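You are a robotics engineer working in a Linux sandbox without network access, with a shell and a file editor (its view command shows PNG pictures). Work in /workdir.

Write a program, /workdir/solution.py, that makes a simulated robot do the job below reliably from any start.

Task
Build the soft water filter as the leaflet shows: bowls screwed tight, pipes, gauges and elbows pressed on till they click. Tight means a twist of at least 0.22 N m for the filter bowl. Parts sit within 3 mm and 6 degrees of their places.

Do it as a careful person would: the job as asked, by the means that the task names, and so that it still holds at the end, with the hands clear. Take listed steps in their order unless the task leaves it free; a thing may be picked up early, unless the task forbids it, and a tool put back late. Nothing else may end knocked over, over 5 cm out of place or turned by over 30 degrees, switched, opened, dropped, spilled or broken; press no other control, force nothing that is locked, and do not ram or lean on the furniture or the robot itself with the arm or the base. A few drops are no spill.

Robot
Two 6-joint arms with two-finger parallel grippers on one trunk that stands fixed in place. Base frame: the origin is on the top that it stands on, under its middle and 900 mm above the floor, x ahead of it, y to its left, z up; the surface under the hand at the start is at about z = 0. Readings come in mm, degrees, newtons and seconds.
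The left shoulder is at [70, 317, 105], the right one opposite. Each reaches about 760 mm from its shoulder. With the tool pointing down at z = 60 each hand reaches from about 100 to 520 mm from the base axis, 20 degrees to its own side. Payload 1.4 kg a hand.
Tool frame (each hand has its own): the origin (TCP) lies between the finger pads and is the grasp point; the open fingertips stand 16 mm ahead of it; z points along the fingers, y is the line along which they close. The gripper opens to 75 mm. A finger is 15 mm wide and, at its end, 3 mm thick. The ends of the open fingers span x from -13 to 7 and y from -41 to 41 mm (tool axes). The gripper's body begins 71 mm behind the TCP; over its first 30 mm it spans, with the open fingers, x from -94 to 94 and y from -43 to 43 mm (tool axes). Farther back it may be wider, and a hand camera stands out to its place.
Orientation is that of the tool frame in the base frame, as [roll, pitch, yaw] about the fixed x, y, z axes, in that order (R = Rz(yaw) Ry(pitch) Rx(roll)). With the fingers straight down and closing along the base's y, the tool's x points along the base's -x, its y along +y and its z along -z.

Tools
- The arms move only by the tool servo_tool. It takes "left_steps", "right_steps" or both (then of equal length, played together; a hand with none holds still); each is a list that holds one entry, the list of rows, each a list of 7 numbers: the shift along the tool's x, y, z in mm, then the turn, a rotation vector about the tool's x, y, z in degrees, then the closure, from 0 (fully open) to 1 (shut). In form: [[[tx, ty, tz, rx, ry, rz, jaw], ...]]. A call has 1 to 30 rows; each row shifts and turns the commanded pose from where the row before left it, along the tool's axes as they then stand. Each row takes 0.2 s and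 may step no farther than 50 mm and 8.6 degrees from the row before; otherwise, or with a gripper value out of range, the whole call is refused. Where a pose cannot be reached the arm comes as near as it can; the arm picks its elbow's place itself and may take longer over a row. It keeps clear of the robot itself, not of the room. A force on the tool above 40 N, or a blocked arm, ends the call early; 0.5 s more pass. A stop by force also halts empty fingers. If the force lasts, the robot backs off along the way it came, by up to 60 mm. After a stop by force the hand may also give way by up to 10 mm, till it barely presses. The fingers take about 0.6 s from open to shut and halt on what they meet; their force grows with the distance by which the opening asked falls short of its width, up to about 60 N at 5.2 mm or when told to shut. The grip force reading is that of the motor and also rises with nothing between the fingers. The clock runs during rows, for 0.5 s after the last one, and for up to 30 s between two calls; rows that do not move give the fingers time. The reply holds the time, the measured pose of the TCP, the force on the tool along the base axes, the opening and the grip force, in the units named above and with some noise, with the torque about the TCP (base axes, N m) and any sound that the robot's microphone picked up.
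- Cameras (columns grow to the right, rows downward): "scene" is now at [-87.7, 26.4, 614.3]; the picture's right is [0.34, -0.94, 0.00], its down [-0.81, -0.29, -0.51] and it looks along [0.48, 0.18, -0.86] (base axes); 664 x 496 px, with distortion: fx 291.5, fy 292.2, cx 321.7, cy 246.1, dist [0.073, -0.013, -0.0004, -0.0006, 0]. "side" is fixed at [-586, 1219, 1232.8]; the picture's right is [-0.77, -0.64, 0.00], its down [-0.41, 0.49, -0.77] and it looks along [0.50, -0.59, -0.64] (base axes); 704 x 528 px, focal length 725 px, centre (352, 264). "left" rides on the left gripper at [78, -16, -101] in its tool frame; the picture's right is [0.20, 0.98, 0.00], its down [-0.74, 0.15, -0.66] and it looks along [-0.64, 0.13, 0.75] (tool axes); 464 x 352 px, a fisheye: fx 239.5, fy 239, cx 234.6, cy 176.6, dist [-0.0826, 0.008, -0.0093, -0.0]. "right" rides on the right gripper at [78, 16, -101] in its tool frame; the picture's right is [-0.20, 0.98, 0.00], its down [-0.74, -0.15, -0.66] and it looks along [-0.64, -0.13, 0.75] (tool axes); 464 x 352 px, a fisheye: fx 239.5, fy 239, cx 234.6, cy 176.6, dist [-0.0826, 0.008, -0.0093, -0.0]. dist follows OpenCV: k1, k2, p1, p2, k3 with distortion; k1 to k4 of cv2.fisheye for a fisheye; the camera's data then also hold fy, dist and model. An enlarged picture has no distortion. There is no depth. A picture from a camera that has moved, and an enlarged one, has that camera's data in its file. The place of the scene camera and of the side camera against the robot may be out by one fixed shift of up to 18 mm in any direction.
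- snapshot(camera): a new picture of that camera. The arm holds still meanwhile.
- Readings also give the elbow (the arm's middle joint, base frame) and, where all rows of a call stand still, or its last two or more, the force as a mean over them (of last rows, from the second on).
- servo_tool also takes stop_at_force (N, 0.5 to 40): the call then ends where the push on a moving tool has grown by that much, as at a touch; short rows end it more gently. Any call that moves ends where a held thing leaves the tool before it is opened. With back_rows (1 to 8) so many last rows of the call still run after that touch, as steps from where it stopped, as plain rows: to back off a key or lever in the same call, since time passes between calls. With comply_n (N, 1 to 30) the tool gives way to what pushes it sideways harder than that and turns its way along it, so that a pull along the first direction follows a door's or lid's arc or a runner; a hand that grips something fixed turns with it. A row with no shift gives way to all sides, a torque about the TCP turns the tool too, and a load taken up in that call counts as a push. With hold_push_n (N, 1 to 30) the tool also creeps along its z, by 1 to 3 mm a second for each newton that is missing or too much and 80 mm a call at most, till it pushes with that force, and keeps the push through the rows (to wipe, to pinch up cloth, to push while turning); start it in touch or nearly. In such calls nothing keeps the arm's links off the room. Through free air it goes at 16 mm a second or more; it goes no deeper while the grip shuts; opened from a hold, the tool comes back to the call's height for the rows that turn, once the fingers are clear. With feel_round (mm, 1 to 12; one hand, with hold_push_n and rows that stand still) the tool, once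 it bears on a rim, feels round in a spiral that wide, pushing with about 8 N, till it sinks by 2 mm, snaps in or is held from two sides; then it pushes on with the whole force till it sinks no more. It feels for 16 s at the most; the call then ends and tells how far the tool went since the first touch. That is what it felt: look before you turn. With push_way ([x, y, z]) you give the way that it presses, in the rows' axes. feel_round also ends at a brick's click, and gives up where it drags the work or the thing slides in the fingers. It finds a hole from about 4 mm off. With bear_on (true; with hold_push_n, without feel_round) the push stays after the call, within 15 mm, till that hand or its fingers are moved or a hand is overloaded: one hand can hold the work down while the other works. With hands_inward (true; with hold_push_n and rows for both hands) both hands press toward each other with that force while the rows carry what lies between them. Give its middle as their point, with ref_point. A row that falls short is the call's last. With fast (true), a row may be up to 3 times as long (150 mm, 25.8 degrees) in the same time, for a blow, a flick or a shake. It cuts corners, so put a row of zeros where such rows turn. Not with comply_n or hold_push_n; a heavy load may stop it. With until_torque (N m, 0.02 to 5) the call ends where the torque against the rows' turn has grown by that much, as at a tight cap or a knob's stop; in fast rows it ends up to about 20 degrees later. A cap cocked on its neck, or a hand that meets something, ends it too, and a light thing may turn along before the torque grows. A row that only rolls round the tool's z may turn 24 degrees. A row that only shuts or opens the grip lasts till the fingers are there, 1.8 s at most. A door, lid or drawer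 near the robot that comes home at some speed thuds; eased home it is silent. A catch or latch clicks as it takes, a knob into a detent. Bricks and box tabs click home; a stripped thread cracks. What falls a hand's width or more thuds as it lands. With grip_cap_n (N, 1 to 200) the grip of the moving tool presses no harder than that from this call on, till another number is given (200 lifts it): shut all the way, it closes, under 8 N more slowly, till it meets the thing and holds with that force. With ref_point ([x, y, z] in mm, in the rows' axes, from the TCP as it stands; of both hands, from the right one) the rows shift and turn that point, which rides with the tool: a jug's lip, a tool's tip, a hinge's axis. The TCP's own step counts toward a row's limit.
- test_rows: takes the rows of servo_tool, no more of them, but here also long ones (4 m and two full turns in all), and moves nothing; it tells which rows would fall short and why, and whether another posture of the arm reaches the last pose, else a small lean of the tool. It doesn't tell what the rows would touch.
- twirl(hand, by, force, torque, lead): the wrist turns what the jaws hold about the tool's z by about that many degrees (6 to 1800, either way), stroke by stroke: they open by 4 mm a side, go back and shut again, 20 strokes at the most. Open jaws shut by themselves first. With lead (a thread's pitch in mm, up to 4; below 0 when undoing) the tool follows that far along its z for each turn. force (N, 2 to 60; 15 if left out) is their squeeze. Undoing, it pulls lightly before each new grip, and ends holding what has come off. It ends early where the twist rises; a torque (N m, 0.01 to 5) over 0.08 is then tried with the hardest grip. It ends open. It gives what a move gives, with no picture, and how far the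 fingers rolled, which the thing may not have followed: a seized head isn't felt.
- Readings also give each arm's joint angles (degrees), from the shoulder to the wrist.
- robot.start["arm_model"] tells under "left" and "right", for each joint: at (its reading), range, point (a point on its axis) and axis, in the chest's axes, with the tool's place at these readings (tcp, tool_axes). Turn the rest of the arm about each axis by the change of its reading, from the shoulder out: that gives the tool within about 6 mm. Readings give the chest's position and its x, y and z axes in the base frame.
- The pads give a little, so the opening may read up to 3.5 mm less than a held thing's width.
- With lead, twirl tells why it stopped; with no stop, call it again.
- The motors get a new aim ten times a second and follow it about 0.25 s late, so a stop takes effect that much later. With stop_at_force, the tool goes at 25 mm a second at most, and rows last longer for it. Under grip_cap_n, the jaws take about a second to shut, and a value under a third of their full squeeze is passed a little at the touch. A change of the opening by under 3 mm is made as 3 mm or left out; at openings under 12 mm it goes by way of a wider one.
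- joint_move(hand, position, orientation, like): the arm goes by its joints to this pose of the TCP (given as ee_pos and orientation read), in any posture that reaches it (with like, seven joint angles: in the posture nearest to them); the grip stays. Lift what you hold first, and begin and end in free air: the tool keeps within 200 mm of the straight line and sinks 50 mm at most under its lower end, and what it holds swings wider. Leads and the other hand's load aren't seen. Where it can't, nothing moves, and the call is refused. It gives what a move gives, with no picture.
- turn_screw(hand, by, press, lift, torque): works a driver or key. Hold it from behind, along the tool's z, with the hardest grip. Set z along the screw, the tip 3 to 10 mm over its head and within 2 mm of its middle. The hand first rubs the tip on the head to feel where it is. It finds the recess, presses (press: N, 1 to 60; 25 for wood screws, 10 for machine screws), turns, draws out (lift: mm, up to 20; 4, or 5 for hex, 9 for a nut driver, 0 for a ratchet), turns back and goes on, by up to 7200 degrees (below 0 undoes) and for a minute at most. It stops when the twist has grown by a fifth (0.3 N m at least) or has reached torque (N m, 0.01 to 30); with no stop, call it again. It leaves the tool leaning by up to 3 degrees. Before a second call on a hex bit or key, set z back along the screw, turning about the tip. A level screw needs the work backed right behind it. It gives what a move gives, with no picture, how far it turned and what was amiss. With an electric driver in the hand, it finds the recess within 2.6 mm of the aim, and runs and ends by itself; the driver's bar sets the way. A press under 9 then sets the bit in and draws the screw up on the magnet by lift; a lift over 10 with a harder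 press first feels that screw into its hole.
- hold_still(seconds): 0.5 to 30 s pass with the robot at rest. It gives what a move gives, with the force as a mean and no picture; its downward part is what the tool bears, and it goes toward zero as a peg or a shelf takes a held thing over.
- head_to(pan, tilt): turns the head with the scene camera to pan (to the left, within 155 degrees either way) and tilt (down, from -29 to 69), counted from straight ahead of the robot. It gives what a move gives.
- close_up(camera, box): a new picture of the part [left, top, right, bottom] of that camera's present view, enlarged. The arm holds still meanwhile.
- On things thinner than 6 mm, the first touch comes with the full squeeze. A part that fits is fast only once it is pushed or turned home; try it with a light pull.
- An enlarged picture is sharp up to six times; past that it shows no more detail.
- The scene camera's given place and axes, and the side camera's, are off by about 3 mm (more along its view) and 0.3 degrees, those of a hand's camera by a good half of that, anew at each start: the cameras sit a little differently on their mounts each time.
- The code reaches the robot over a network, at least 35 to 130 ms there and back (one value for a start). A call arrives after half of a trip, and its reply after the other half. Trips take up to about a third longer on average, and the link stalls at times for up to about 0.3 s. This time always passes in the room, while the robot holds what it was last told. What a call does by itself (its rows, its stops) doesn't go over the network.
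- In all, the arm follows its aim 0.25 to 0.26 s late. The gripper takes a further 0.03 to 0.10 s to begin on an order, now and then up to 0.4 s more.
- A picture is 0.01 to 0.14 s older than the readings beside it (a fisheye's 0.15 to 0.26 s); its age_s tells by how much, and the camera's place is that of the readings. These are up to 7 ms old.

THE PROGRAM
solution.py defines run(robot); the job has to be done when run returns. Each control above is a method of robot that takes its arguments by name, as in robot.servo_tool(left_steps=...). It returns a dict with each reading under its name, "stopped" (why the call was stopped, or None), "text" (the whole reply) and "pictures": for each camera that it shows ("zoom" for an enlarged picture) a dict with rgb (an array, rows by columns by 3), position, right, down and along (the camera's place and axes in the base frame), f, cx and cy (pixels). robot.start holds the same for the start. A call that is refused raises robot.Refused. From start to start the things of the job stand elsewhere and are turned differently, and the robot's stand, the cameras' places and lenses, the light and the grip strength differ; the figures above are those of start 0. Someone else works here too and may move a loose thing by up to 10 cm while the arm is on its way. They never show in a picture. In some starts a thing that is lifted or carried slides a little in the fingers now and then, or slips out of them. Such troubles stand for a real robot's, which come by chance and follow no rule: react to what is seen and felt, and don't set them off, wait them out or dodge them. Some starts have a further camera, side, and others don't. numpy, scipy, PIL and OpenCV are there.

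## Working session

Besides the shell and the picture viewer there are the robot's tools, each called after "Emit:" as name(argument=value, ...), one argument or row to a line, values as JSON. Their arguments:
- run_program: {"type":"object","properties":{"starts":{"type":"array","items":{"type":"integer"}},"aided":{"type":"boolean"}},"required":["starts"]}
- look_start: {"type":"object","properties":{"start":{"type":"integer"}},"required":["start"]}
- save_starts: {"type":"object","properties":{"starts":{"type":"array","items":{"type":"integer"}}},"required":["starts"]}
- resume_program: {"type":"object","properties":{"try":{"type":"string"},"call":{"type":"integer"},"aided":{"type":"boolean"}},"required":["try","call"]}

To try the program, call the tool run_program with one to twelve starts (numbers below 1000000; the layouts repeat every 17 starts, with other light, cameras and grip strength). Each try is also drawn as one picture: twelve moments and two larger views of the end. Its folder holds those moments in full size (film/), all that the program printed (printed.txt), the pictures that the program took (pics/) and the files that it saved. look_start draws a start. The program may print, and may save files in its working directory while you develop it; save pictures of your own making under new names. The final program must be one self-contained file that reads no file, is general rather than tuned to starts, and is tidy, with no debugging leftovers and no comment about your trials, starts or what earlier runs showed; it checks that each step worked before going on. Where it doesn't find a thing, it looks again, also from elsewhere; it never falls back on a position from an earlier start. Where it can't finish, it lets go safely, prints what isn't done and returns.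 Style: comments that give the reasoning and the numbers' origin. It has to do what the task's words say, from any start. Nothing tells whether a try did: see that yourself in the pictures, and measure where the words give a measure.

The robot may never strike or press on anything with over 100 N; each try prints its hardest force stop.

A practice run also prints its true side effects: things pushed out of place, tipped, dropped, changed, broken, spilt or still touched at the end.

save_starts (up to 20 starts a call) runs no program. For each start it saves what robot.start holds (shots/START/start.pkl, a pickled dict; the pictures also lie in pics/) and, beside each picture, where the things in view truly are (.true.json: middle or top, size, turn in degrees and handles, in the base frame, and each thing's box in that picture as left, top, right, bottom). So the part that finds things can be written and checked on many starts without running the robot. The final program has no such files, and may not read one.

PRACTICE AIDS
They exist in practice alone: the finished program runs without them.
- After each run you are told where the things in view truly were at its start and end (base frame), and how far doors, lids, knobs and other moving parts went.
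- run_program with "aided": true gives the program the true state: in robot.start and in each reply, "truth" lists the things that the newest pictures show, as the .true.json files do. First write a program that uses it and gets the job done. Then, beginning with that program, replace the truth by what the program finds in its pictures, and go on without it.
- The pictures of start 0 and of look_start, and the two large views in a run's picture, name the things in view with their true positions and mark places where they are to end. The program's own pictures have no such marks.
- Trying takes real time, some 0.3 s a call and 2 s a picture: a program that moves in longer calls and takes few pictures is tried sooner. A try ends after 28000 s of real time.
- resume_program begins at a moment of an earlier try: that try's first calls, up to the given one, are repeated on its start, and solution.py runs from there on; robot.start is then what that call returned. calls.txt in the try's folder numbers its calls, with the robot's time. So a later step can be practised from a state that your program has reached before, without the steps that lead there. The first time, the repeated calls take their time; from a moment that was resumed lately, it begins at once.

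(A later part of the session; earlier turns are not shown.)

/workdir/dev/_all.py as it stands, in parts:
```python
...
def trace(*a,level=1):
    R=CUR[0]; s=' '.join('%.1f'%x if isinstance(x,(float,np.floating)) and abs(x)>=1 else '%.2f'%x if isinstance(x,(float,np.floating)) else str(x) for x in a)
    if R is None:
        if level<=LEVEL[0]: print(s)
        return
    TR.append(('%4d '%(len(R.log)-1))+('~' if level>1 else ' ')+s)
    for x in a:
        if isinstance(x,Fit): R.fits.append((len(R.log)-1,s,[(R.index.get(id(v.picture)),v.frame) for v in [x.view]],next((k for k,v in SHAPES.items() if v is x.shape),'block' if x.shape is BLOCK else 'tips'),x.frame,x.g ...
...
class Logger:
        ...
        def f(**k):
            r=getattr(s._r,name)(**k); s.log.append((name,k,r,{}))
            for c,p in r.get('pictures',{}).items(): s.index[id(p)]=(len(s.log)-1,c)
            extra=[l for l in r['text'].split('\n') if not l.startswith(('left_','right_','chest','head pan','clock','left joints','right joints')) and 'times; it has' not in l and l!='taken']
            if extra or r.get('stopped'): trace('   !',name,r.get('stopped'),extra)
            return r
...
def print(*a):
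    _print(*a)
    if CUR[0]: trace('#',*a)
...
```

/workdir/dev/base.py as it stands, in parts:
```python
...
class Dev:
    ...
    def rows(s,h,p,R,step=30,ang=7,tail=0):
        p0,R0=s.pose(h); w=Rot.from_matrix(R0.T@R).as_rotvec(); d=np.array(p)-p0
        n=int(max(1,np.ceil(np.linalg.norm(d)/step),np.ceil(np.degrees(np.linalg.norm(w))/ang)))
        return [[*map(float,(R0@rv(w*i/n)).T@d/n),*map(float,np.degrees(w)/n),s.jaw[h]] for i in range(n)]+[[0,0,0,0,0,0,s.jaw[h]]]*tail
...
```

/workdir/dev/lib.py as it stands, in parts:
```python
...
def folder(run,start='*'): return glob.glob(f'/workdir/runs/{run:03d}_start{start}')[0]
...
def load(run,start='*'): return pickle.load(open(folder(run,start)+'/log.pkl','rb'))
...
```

View /workdir/m.png

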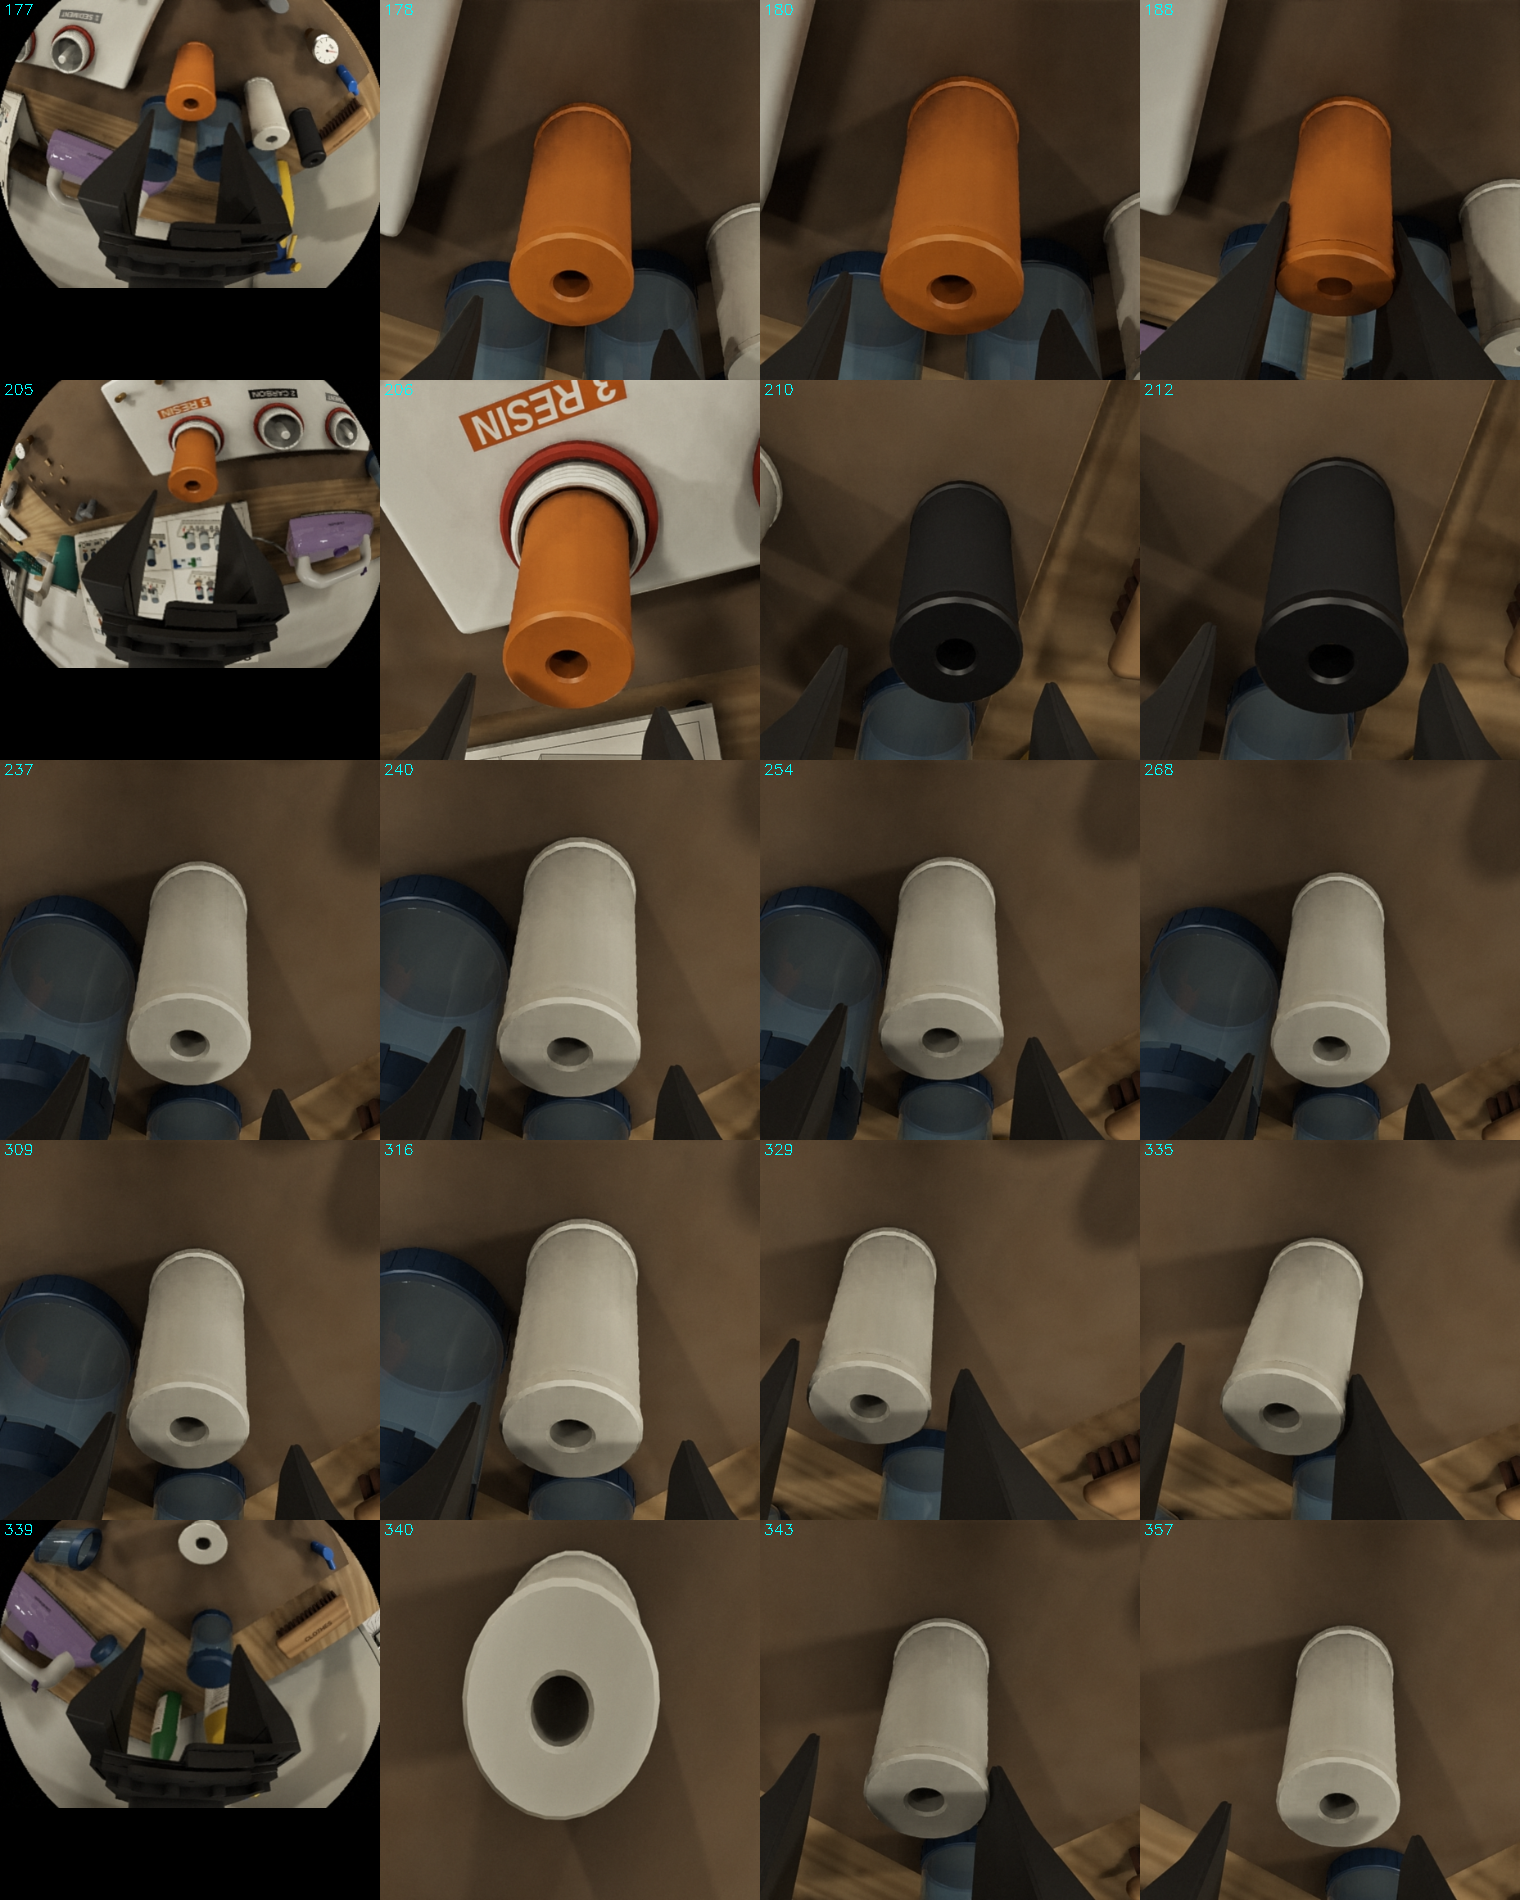

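```bash
cd /workdir/runs; for f in 03[0-8]_start*/printed.txt; do grep -H "not where\|otherwise\|does not get" $f | sed 's/\/printed.txt//' ; done | grep -v "^036\|^035" | cut -c1-130; cat ../dev/b.sh ../dev/e8.py ../dev/e12.py ../dev/lib.py ../dev/wrap.py ../dev/t32.py ../dev/sub.py
```

```text
030_start53:outlet elbow: the outlet elbow lies otherwise than planned for
030_start54:inlet elbow: the inlet elbow is not where it was
030_start55:outlet elbow: the outlet elbow lies otherwise than planned for
030_start57:resin bowl: the bowl is not where it was
030_start60:outlet elbow: the outlet elbow lies otherwise than planned for
030_start61:carbon bowl: the bowl is not where it was
031_start3:carbon cartridge: the left hand does not get to its place
031_start3:carbon cartridge: the left hand does not get to its place
031_start3:carbon cartridge: the left hand does not get to its place
031_start3:outlet elbow: the outlet elbow is not where it was
031_start3:outlet elbow: the outlet elbow is not where it was
031_start3:outlet elbow: the outlet elbow is not where it was
031_start3:outlet elbow: the outlet elbow is not where it was
031_start3:outlet elbow: the outlet elbow is not where it was
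031_start8:carbon sealing ring: the ring is not where it was
031_start8:carbon sealing ring: the ring is not where it was
031_start8:carbon sealing ring: the ring is not where it was
031_start8:carbon sealing ring: the ring is not where it was
031_start8:resin cartridge: the resin cartridge is not where it was
031_start8:resin cartridge: the resin cartridge is not where it was
031_start8:resin cartridge: the resin cartridge is not where it was
031_start8:resin cartridge: the resin cartridge is not where it was
031_start8:resin cartridge: the resin cartridge is not where it was
031_start8:sediment bowl: the bowl is not where it was
031_start8:sediment bowl: the bowl is not where it was
031_start8:sediment bowl: the block is not where it was
031_start8:sediment bowl: the block is not where it was
031_start8:sediment bowl: the block is not where it was
031_start8:inlet gauge: the block is not where it was
031_start8:inlet elbow: the block is not where it was
032_start11:carbon cartridge: the left hand does not get to its place
032_start13:carbon sealing ring: the ring lies otherwise than planned for
032_start6:inlet gauge: the gauge lies otherwise than planned for
032_start6:inlet gauge: the gauge lies otherwise than planned for
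033_start1:sediment sealing ring: the ring lies otherwise than planned for
033_start11:sediment sealing ring: the ring lies otherwise than planned for
033_start13:inlet elbow: the inlet elbow lies otherwise than planned for
033_start6:resin cartridge: the resin cartridge is not where it was
033_start6:resin cartridge: the resin cartridge lies otherwise than planned for
034_start68:sediment bowl: the bowl lies otherwise than planned for
034_start71:inlet elbow: the inlet elbow is not where it was
034_start73:sediment bowl: the bowl is not where it was
037_start78:resin bowl: the bowl is not where it was
038_start92:sediment bowl: the bowl is not where it was
038_start92:inlet gauge: the gauge lies otherwise than planned for
038_start97:sediment cartridge: the left hand does not get to its place
038_start97:sediment cartridge: the left hand does not get to its place
038_start97:sediment cartridge: the left hand does not get to its place
038_start97:sediment cartridge: the left hand does not get to its place
038_start97:sediment cartridge: the left hand does not get to its place
038_start97:sediment cartridge: the sediment cartridge lies otherwise than planned for
038_start97:sediment cartridge: the sediment cartridge is not where it was
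038_start97:sediment cartridge: the left hand does not get to its place
038_start97:resin bowl: the bowl is not where it was
038_start97:carbon bowl: the bowl is not where it was
038_start97:carbon bowl: the left hand does not get to its place
038_start97:carbon bowl: the left hand does not get to its place
038_start97:carbon bowl: the bowl lies otherwise than planned for
038_start97:carbon bowl: the left hand does not get to its place
038_start97:carbon bowl: the left hand does not get to its place
#!/bin/bash
cd /workdir/dev; cat src/*.py wrap.py $1 > ../solution.py; python3 -m py_compile ../solution.py
Builder.ATTEMPTS=4
# drops every part once, about 110 mm into its carry
Builder.ATTEMPTS=7
DROP=[None]; DONE=set(); RNG=[None]
_send=Arm.send
def send(s,rows,lag,**o):
    hit=False
    if DROP[0] is not None and s.part:
        rows=[list(r) for r in rows]
        for r in rows:
            DROP[0]-=np.linalg.norm(r[:3])
            if DROP[0]<0: r[6]=max(0,1-(s.grip.width+12)/75); hit=True
    _send(s,rows,lag,**o)
    if hit: DROP[0]=None; trace('DROPPED',s.part.kind); raise Trouble('dropped')
Arm.send=send
_carry=Builder.carry
def carry(s,seat):
    if not isinstance(seat,Spot) and seat.name not in DONE and WHICH(seat):
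        DONE.add(seat.name); DROP[0]=RNG[0].uniform(60,220)
    _carry(s,seat); DROP[0]=None
Builder.carry=carry
WHICH=lambda seat: RNG[0].random()<(0.15 if seat.kind=='bowl' else 0.25 if 'cartridge' in seat.kind else 0.75 if seat.kind=='gauge' else 0.4)
def screw(s,seat): seat.fast=True
Builder.screw=screw
_review=Builder.review
def review(s,seat,arm):
    h=_review(s,seat,arm)
    if seat.kind=='bowl': seat.part.frame=raised(s.bench.place_of(seat),h); return 0
    return h
Builder.review=review
def main(R):
    RNG[0]=np.random.default_rng(int(R.start['pictures']['scene']['rgb'].sum()))
    B=Builder(R); B.prepare()
    for seat in B.bench.seats:
        checkpoint(B,seat.name); B.work_on(seat)
        if not seat.done: B.withdraw(); checkpoint(B,'failed '+seat.name)
        if not seat.done and any(map(B.bench.missing,SHAPES)): break
        if not seat.done:
            for p in B.bench.loose(seat.kind):
                if not p.resting: p.kind="junk"; JUNK.append(seat.kind)
    B.withdraw(); print('undone',[s.name for s in B.bench.seats if not s.done])
JUNK=[]; _missing=Bench.missing
Bench.missing=lambda s,k: max(0,_missing(s,k)-JUNK.count(k))
import glob,pickle,time,sys,json
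_src=''.join(open(f).read() for f in sorted(glob.glob('/workdir/dev/src/*.py')))+open('/workdir/dev/wrap.py').read()
open('/workdir/dev/_all.py','w').write(_src)
exec(compile(_src,'/workdir/dev/_all.py','exec'))
from mont import mont
def folder(run,start='*'): return glob.glob(f'/workdir/runs/{run:03d}_start{start}')[0]
def rgb(p):
    if 'rgb' not in p: p['rgb']=cv2.imdecode(p['png'],1)
    return p
def load(run,start='*'): return pickle.load(open(folder(run,start)+'/log.pkl','rb'))
def pics(run,start='*'):
    L=load(run,start); out=[]
    for i,e in enumerate(L):
        n,k,r=e[:3]
        if 'left_ee_pos' in r: last=r
        for c,p in r.get('pictures',{}).items():
            p=rgb(dict(p)); p['cam']=k.get('camera',c); p['call']=i; p['last']=last; out.append(p)
    return out,L
def readtool(p,h=None):
    from scipy.spatial.transform import Rotation as Rot
    h=h or p['cam']; return pose(p['last'][h+'_ee_pos'],Rot.from_euler('xyz',p['last'][h+'_orientation'],degrees=True).as_matrix())
def show(fits,vi=0,crop=True,size=460,view=None,text=None):
    fits=fits if isinstance(fits,list) else [fits]; v=view or (fits[0].views[vi] if isinstance(fits[0],Rec) else fits[0].view); im=v.picture['rgb'][...,::-1].copy(); U=[]
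    for f in fits:
        eye=v.frame[:3,3]; rows=f.shape.outline(apply(inverse(f.frame),eye)); X=apply(f.frame,rows[:,:3]); hid=hidden(eye,X,f.bodies); U+=list(zip(v.project(X),hid))
    P=np.array([u for u,_ in U]); H,W=im.shape[:2]; x0=y0=0; s=size/max(H,W)
    if crop:
        lo=np.clip(P.min(0),0,[W,H]);hi=np.clip(P.max(0),0,[W,H]); c=(lo+hi)/2; r=min(max((hi-lo).max()*.7,10),max(H,W)/2); x0,y0=c-r; s=size/(2*r)
    M=np.array([[s,0,-x0*s],[0,s,-y0*s]]); im=cv2.warpAffine(im,M,(size,size if crop else int(H*s)),flags=cv2.INTER_CUBIC)
    for u,hid in U:
        if np.abs(u).max()<5000: cv2.circle(im,(int((u[0]-x0)*s*16),int((u[1]-y0)*s*16)),14,(0,0,255) if hid else (0,255,255),-1,cv2.LINE_AA,4)
    cv2.putText(im,text or str(fits[0]),(3,im.shape[0]-6),0,.45,(255,255,0),1)
    return im
def truth(st,cam='scene'):
    d=json.load(open(glob.glob(f'/workdir/shots/{st}/**/*{cam}*.true.json',recursive=True)[0])); return d if isinstance(d,list) else d['things']
class Rec: pass
def fits(run,start='*',L=None):
    L=L or load(run,start); out=[]; S={**ALLSOL(),'palm':BODY_SOLIDS[:1]}
    for call,s,vs,kind,fr,guess,prior,bod in pickle.load(open(folder(run,start)+'/fits.pkl','rb')):
        r=Rec(); r.call,r.text,r.kind,r.frame,r.guess,r.prior=call,s,kind,fr,guess,prior; r.shape={**SHAPES,'block':BLOCK,'tips':FINGERTIPS}[kind]; r.bodies=[(f,S[k]) for f,k in bod]; r.vs=vs; r.L=L; out.append(r)
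    return out
Rec.views=property(lambda r:[View(rgb(r.L[i[0]][2]['pictures'][i[1]]),f) for i,f in r.vs])

# ---- dev wrapper
import pickle, time, traceback
np.set_printoptions(precision=1,suppress=True,linewidth=220)
Fit.__str__=lambda f:'s%.2f c%.2f v%.2f q%.2f n%d'%(f.support,f.colour,f.seen,f.quality,f.count)
TR=[]; CUR=[None]; LEVEL=[1]
def trace(*a,level=1):
    R=CUR[0]; s=' '.join('%.1f'%x if isinstance(x,(float,np.floating)) and abs(x)>=1 else '%.2f'%x if isinstance(x,(float,np.floating)) else str(x) for x in a)
    if R is None:
        if level<=LEVEL[0]: print(s)
        return
    TR.append(('%4d '%(len(R.log)-1))+('~' if level>1 else ' ')+s)
    for x in a:
        if isinstance(x,Fit): R.fits.append((len(R.log)-1,s,[(R.index.get(id(v.picture)),v.frame) for v in [x.view]],next((k for k,v in SHAPES.items() if v is x.shape),'block' if x.shape is BLOCK else 'tips'),x.frame,x.guess,x.prior,[(fr,next((k for k,v in ALLSOL().items() if v is so),'palm')) for fr,so in x.bodies]))
def ALLSOL(): return {**{k:v.solids for k,v in SHAPES.items()},'block':BLOCK.solids,'finger':FINGER_SOLIDS}
_init=Fit.__init__
def _finit(s,views,shape,guess,covariance,*a,**k): s.prior=covariance; _init(s,views,shape,guess,covariance,*a,**k)
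Fit.__init__=_finit
class Logger:
    def __init__(s,robot): s._r=robot; s.start=robot.start; s.Refused=robot.Refused; s.log=[('start',{},robot.start,{})]; s.fits=[]; s.index={}; CUR[0]=s
    def __getattr__(s,name):
        def f(**k):
            r=getattr(s._r,name)(**k); s.log.append((name,k,r,{}))
            for c,p in r.get('pictures',{}).items(): s.index[id(p)]=(len(s.log)-1,c)
            extra=[l for l in r['text'].split('\n') if not l.startswith(('left_','right_','chest','head pan','clock','left joints','right joints')) and 'times; it has' not in l and l!='taken']
            if extra or r.get('stopped'): trace('   !',name,r.get('stopped'),extra)
            return r
        return f
    def note(s,**k): s.log[-1][3].update(k)
    def save(s):
        for e in s.log:
            for p in e[2].get('pictures',{}).values():
                if 'rgb' in p: p['png']=cv2.imencode('.jpg',p.pop('rgb'),[cv2.IMWRITE_JPEG_QUALITY,97,cv2.IMWRITE_JPEG_SAMPLING_FACTOR,cv2.IMWRITE_JPEG_SAMPLING_FACTOR_444])[1]
        pickle.dump(s.log,open('log.pkl','wb')); pickle.dump(s.fits,open('fits.pkl','wb')); open('trace.txt','w').write('\n'.join(TR)+'\n')
_print=print
def print(*a):
    _print(*a)
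    if CUR[0]: trace('#',*a)
_run=globals().get('run')
def run(robot):
    R=Logger(robot); t=time.process_time()
    try: (globals().get('main') or _run)(R)
    except Exception: traceback.print_exc(); trace(traceback.format_exc())
    _print('cpu %.0f'%(time.process_time()-t)); R.save()
import io
def _named(): return {**{'s_'+k:v for k,v in SHAPES.items()},'BLOCK':BLOCK}
def checkpoint(B,tag,*extra):
    R=CUR[0]; ids={id(v):k for k,v in _named().items()}; ids[id(R)]='robot'; ids[id(R.start)]='start'
    ids.update({id(v):'c_'+k for k,v in globals().items() if isinstance(v,type) and v.__module__==__name__})
    class P(pickle.Pickler):
        def persistent_id(s,o): return ids.get(id(o)) or ('img' if isinstance(o,np.ndarray) and o.size>100000 and o.ndim==3 else None)
    n=len(R.log)-1+getattr(R,'_first',0) if '_first' in R.__dict__ else len(R.log)-1
    P(open('ck_%s.pkl'%tag.replace(' ','_'),'wb')).dump((n,B,*extra)); trace('  checkpoint',tag,n)
def restore(R,run,tag):
    import glob
    class U(pickle.Unpickler):
        def persistent_load(s,k): return R if k=='robot' else R.start if k=='start' else np.zeros((352,464,3),np.uint8) if k=='img' else globals()[k[2:]] if k[:2]=='c_' else _named()[k]
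    o=U(open(glob.glob('/workdir/runs/%s/ck_%s.pkl'%(run,tag.replace(' ','_')))[0],'rb')).load(); R._first=o[0]; return o[1] if len(o)==2 else o[1:]
from lib import *
class Rb: pass
def ck(run,st,tag):
    R=Rb(); R.start=load(run,st)[0][2]; return restore(R,'%03d_start%d'%(run,st),tag)
def why(S,tool,g,lift=12):
    arm=S.arm; gap=S.gap(hand_solids(tool,g.width+14)); j=arm.solve(tool)
    if j is None: return 'gap%.0f noik'%gap
    a=arm.solve(raised(tool,lift),j)
    return 'gap%.0f room%.0f foot%.1f/%s oh%.0f'%(gap,arm.room(j),arm.foot_gap(j),'%.1f'%arm.foot_gap(a) if a is not None else None,S.overhang(hand_solids(tool,g.width+14)))
if __name__=='__main__':
  for st in (34,47):
    B=ck(26,st,'first link pipe'); b=B.bench; arm=b.arms[0]; seat=b.seats[9]
    part=max(b.loose('link pipe'),key=lambda p:p.frame[1,3]); S=Space(b,arm,part); print(st,part.frame[:3,3],arm.errors[:15])
    for g in [Grip(11,8,0,p,50) for p in (-22,-15,-8,0,8,15,22,30,38)]:
        print(g.pitch,[why(S,spun(part.frame,s)@g.frame,g) for s in (0,180)],'|',[why(S,spun(b.place_of(seat),s)@g.frame,g) for s in (0,180)])
    for g in [Grip(11,8,90,p,18) for p in (-15,0,15,30)]:
        print('across',g.pitch,[why(S,spun(part.frame,s)@g.frame,g) for s in (0,180)],'|',[why(S,spun(b.place_of(seat),s)@g.frame,g) for s in (0,180)])
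def sub(p,*pairs):
    p='/workdir/dev/'+('src/' if p[1]=='_' else '')+p; s=open(p).read()
    for a,b in zip(pairs[::2],pairs[1::2]):
        assert s.count(a)==1,(p,a,s.count(a)); s=s.replace(a,b)
    open(p,'w').write(s)
```

```bash
cd /workdir/dev; cat > t51.py <<'E'
from lib import *
import re
for run,sts in ((37,range(76,88)),(34,[65,66,67,68,69,70,71,72,73,75])):
  for st in sts:
    L=load(run,st); T=open(folder(run,st)+'/trace.txt').read().split('\n')
    insp=[int(l.split()[0]) for l in T if ' inspect ' in l or ' gripped ' in l]
    F=[];G=[]
    for i,(n,k,r,_) in enumerate(L):
        if n!='servo_tool': continue
        s='left' if 'left_steps' in k else 'right'; rows=np.array(k[s+'_steps'][0]); f=np.array(r[s+'_force'])
        nxt=min([j for j in insp if j>i],default=9999)
        if len(rows)>=14 and np.abs(rows[:,:3]).sum()>100 and not rows[-1,:6].any(): G.append((np.linalg.norm(f),i))
        elif nxt-i<=3: F.append((np.linalg.norm(f),i,f))
    F.sort(key=lambda x:-x[0]);G.sort(reverse=True)
    print(st,len(F),'settle top',[(round(a,1),i,round(f[2],1)) for a,i,f in F[:4]],'travel',len(G),[(round(a,1),i) for a,i in G[:3]])
E
python3 t51.py; grep -n "def settle" -A14 src/d_arm.py; grep -n "def pick" -A28 src/g_steps.py; grep -n "def inspect" -A32 src/g_steps.py
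```

```text
76 155 settle top [(np.float64(3.6), 42, np.float64(2.5)), (np.float64(3.0), 319, np.float64(1.8)), (np.float64(2.9), 46, np.float64(0.5)), (np.float64(2.9), 839, np.float64(-0.8))] travel 35 [(np.float64(2.3), 158), (np.float64(2.3), 954), (np.float64(2.3), 53)]
77 153 settle top [(np.float64(5.5), 40, np.float64(2.2)), (np.float64(4.3), 944, np.float64(-1.7)), (np.float64(3.4), 314, np.float64(2.1)), (np.float64(3.3), 110, np.float64(-2.6))] travel 31 [(np.float64(2.9), 913), (np.float64(2.4), 1034), (np.float64(2.1), 900)]
78 148 settle top [(np.float64(3.9), 834, np.float64(1.5)), (np.float64(2.8), 170, np.float64(1.8)), (np.float64(2.7), 531, np.float64(0.8)), (np.float64(2.5), 285, np.float64(1.4))] travel 31 [(np.float64(2.7), 202), (np.float64(2.1), 168), (np.float64(2.0), 798)]
79 145 settle top [(np.float64(3.8), 41, np.float64(-2.4)), (np.float64(3.6), 340, np.float64(1.7)), (np.float64(3.5), 844, np.float64(-1.6)), (np.float64(3.4), 42, np.float64(0.5))] travel 34 [(np.float64(2.5), 808), (np.float64(2.4), 167), (np.float64(2.4), 73)]
80 144 settle top [(np.float64(3.0), 46, np.float64(0.4)), (np.float64(3.0), 48, np.float64(0.5)), (np.float64(2.8), 175, np.float64(0.6)), (np.float64(2.5), 415, np.float64(-1.4))] travel 33 [(np.float64(2.4), 34), (np.float64(2.3), 239), (np.float64(2.0), 171)]
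81 144 settle top [(np.float64(2.5), 47, np.float64(-1.1)), (np.float64(2.4), 351, np.float64(0.4)), (np.float64(2.4), 48, np.float64(0.9)), (np.float64(2.3), 374, np.float64(-2.0))] travel 31 [(np.float64(2.2), 998), (np.float64(1.8), 219), (np.float64(1.6), 95)]
82 150 settle top [(np.float64(4.1), 42, np.float64(1.0)), (np.float64(2.9), 377, np.float64(1.1)), (np.float64(2.7), 335, np.float64(0.2)), (np.float64(2.6), 421, np.float64(0.6))] travel 34 [(np.float64(2.8), 189), (np.float64(2.5), 845), (np.float64(2.2), 13)]
83 153 settle top [(np.float64(3.1), 294, np.float64(1.6)), (np.float64(2.9), 40, np.float64(-1.7)), (np.float64(2.8), 44, np.float64(0.0)), (np.float64(2.5), 663, np.float64(0.7))] travel 34 [(np.float64(2.7), 13), (np.float64(2.3), 227), (np.float64(2.2), 828)]
84 147 settle top [(np.float64(4.0), 896, np.float64(2.1)), (np.float64(3.5), 903, np.float64(-0.8)), (np.float64(3.1), 905, np.float64(-0.9)), (np.float64(2.8), 708, np.float64(1.1))] travel 32 [(np.float64(2.7), 188), (np.float64(2.6), 89), (np.float64(1.7), 249)]
85 141 settle top [(np.float64(4.2), 42, np.float64(1.4)), (np.float64(3.4), 873, np.float64(-1.5)), (np.float64(3.3), 389, np.float64(1.2)), (np.float64(3.1), 544, np.float64(1.1))] travel 33 [(np.float64(2.2), 34), (np.float64(2.0), 185), (np.float64(2.0), 832)]
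86 163 settle top [(np.float64(5.5), 841, np.float64(2.1)), (np.float64(4.4), 41, np.float64(0.5)), (np.float64(3.2), 45, np.float64(-0.3)), (np.float64(2.9), 847, np.float64(0.1))] travel 36 [(np.float64(2.4), 84), (np.float64(2.2), 1024), (np.float64(2.1), 237)]
87 141 settle top [(np.float64(3.7), 45, np.float64(1.2)), (np.float64(3.2), 41, np.float64(1.7)), (np.float64(2.9), 326, np.float64(1.3)), (np.float64(2.5), 386, np.float64(0.4))] travel 34 [(np.float64(2.4), 426), (np.float64(2.3), 963), (np.float64(2.1), 81)]
65 136 settle top [(np.float64(3.3), 391, np.float64(0.9)), (np.float64(3.3), 208, np.float64(-1.3)), (np.float64(2.8), 480, np.float64(1.4)), (np.float64(2.6), 371, np.float64(-0.1))] travel 33 [(np.float64(2.3), 840), (np.float64(2.2), 159), (np.float64(2.1), 430)]
66 144 settle top [(np.float64(4.0), 40, np.float64(1.1)), (np.float64(3.6), 361, np.float64(1.5)), (np.float64(3.1), 622, np.float64(1.7)), (np.float64(2.8), 405, np.float64(1.1))] travel 33 [(np.float64(2.3), 222), (np.float64(2.1), 287), (np.float64(2.0), 34)]
67 147 settle top [(np.float64(3.6), 927, np.float64(0.2)), (np.float64(3.3), 353, np.float64(1.2)), (np.float64(3.2), 559, np.float64(2.0)), (np.float64(3.2), 335, np.float64(2.1))] travel 33 [(np.float64(2.3), 34), (np.float64(2.1), 139), (np.float64(2.0), 481)]
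68 150 settle top [(np.float64(3.9), 876, np.float64(1.2)), (np.float64(3.5), 569, np.float64(1.5)), (np.float64(3.2), 409, np.float64(1.2)), (np.float64(3.1), 426, np.float64(-1.1))] travel 31 [(np.float64(2.6), 851), (np.float64(2.4), 69), (np.float64(2.2), 25)]
69 144 settle top [(np.float64(3.1), 41, np.float64(0.2)), (np.float64(2.9), 102, np.float64(-1.8)), (np.float64(2.6), 353, np.float64(-0.4)), (np.float64(2.6), 159, np.float64(-0.4))] travel 32 [(np.float64(2.6), 828), (np.float64(2.4), 418), (np.float64(2.3), 816)]
70 141 settle top [(np.float64(3.3), 374, np.float64(1.4)), (np.float64(3.2), 47, np.float64(0.7)), (np.float64(3.1), 353, np.float64(1.2)), (np.float64(2.8), 393, np.float64(1.7))] travel 32 [(np.float64(2.1), 177), (np.float64(2.0), 778), (np.float64(1.9), 4)]
71 148 settle top [(np.float64(4.5), 863, np.float64(-2.3)), (np.float64(3.7), 40, np.float64(1.5)), (np.float64(3.5), 290, np.float64(1.0)), (np.float64(3.0), 310, np.float64(0.7))] travel 40 [(np.float64(2.4), 192), (np.float64(2.3), 82), (np.float64(2.3), 25)]
72 155 settle top [(np.float64(2.9), 551, np.float64(0.7)), (np.float64(2.9), 40, np.float64(1.8)), (np.float64(2.8), 772, np.float64(1.1)), (np.float64(2.5), 300, np.float64(-1.6))] travel 37 [(np.float64(2.7), 13), (np.float64(2.7), 214), (np.float64(2.5), 897)]
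73 134 settle top [(np.float64(5.0), 41, np.float64(-1.5)), (np.float64(3.5), 612, np.float64(2.4)), (np.float64(3.4), 885, np.float64(-1.9)), (np.float64(3.2), 45, np.float64(1.6))] travel 37 [(np.float64(2.6), 218), (np.float64(2.4), 638), (np.float64(2.4), 458)]
75 141 settle top [(np.float64(5.3), 851, np.float64(-2.7)), (np.float64(2.9), 483, np.float64(1.0)), (np.float64(2.8), 43, np.float64(0.4)), (np.float64(2.8), 727, np.float64(1.0))] travel 36 [(np.float64(2.2), 26), (np.float64(2.2), 77), (np.float64(2.1), 995)]
312:    def settle(self, goal, tolerance=0.7, tries=5):
313-        """Moves to a pose, and corrects till the mouth of what is held is over its place."""
314-        point = np.eye(4) if self.held is None else self.held
315-        for number in range(1, tries + 4):
316-            self.move(goal, 12, free=True)
317-            miss = difference(goal @ point, self.tool @ point)
318-            if np.linalg.norm(miss * (1, 1, 0.5, 0.4, 0.4, 0.4)) < tolerance:
319-                return
320-            if number >= tries and np.linalg.norm(miss[:3]) < 4:
321-                return
322-        raise Trouble(f"the {self.side} hand does not get to its place")
323-
324-    def set_fingers(self, opening, force=200):
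325-        self.opening = float(np.clip(opening, 0, self.FULL_OPENING))
326-        row = [0.] * 6 + [1 - self.opening / self.FULL_OPENING]
154:    def pick(self, plan):
155-        bench, arm, part, grip = self.bench, plan.arm, plan.part, plan.grip
156-        trace("SEAT", plan.seat.name, arm.side, part.frame[:3, 3], "pitch", grip.pitch, "yaw", heading(plan.pick.tool[:3, 1]) - 90, heading(plan.place.tool[:3, 1]) - 90, "cost", grip.cost, plan.pick.cost, plan.place.cost)
157-        plan.seat.plan, part.frame = plan, plan.pick.tool @ grip.held
158-        self.travel(arm, self.over(plan.pick.tool, part))
159-        arm.set_fingers(grip.width + 16)
160-        bench.sight_block(arm, vital=False)
161-        self.inspect(arm, part, 4)
162-        arm.settle(self.over(part.frame @ grip.frame, part, 2), 2)
163-        self.inspect(arm, part, 1.5)
164-        arm.settle(raised(part.frame @ grip.frame, grip.sink), 1)
165-        if grip.sink:
166-            arm.move(raised(part.frame @ grip.frame, -grip.sink), 5)
167-        if not self.grasp(arm, grip):
168-            bench.forget(part)
169-            raise Trouble(f"the fingers have missed the {part.kind}")
170-        arm.part, arm.grip, arm.held, arm.source = part, grip, inverse(arm.tool) @ part.frame, part.frame
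171-        self.see_held(arm)
172-        arm.move(raised(arm.tool, 20))
173-
174-    def grasp(self, arm, grip):
175-        """Shuts the fingers, and tells whether they hold something of the right width."""
176-        arm.set_fingers(0, grip.force)
177-        trace("  gripped", arm.width, arm.reading[arm.side + "_grasp_force"])
178-        return grip.fits(arm.width)
179-
180-    def grasp_seated(self, arm, grip):
181-        if not self.grasp(arm, grip):
182-            raise Trouble("the fingers have missed")
125:    def inspect(self, arm, part, shift):
126-        """Measures a loose part from close by. One that rests on the board also corrects the arm."""
127-        bench, shape, expected = self.bench, part.shape, part.frame
128-        spin = 8 if shape.period or part.fallen else 0.01
129-        leeway = part.leeway(shift, spin)
130-        view, bodies = bench.close_view(arm, part, 8 + 2 * shift), bench.bodies(part)
131-        doubt = arm.doubt(expected[:3, 3])
132-        fit = Fit(view, shape, expected, leeway + doubt, bodies)
133-        if fit.support < 0.9:  # the rough search may have leapt to other edges
134-            near = [Fit(view, shape, start, leeway + doubt, bodies, rough=False) for start in (expected, fit.frame)]
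135-            fit = max(fit, *near, key=lambda fit: fit.support)
136-        if fit.support < 0.9:  # it may be turned or shifted further than was thought
137-            wide = leeway + spread(6, 0, 0, spin)
138-            other = best_fit(view, shape, part.turned(30), wide + doubt, bodies)
139-            trace("  other?", difference(other.frame, expected), other, fit.support)
140-            if other.support > fit.support + 0.08:
141-                fit, leeway, expected = other, wide, other.guess
142-        trace("  inspect", part.kind, difference(fit.frame, part.frame), fit.frame[:3, 3], fit)
143-        if fit.quality < 0.4 and (fit.support < 0.85 or fit.seen < 0.5):
144-            bench.forget(part)
145-            raise Trouble(f"the {part.kind} is not where it was")
146-        seen, before = inverse(arm.tool) @ fit.frame, part.frame
147-        arm.learn(fit, expected, leeway)
148-        if part.kind == "gauge" and not part.fallen:
149-            seen = spun(seen, dial_turn(view, fit.frame))
150-        part.move_to(arm.tool @ seen)
151-        if np.abs(difference(part.frame, before) / (12, 12, 12, 5, 5, 20)).max() > 1:
152-            raise Trouble(f"the {part.kind} lies otherwise than planned for")
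153-
154-    def pick(self, plan):
155-        bench, arm, part, grip = self.bench, plan.arm, plan.part, plan.grip
156-        trace("SEAT", plan.seat.name, arm.side, part.frame[:3, 3], "pitch", grip.pitch, "yaw", heading(plan.pick.tool[:3, 1]) - 90, heading(plan.place.tool[:3, 1]) - 90, "cost", grip.cost, plan.pick.cost, plan.place.cost)
157-        plan.seat.plan, part.frame = plan, plan.pick.tool @ grip.held
```

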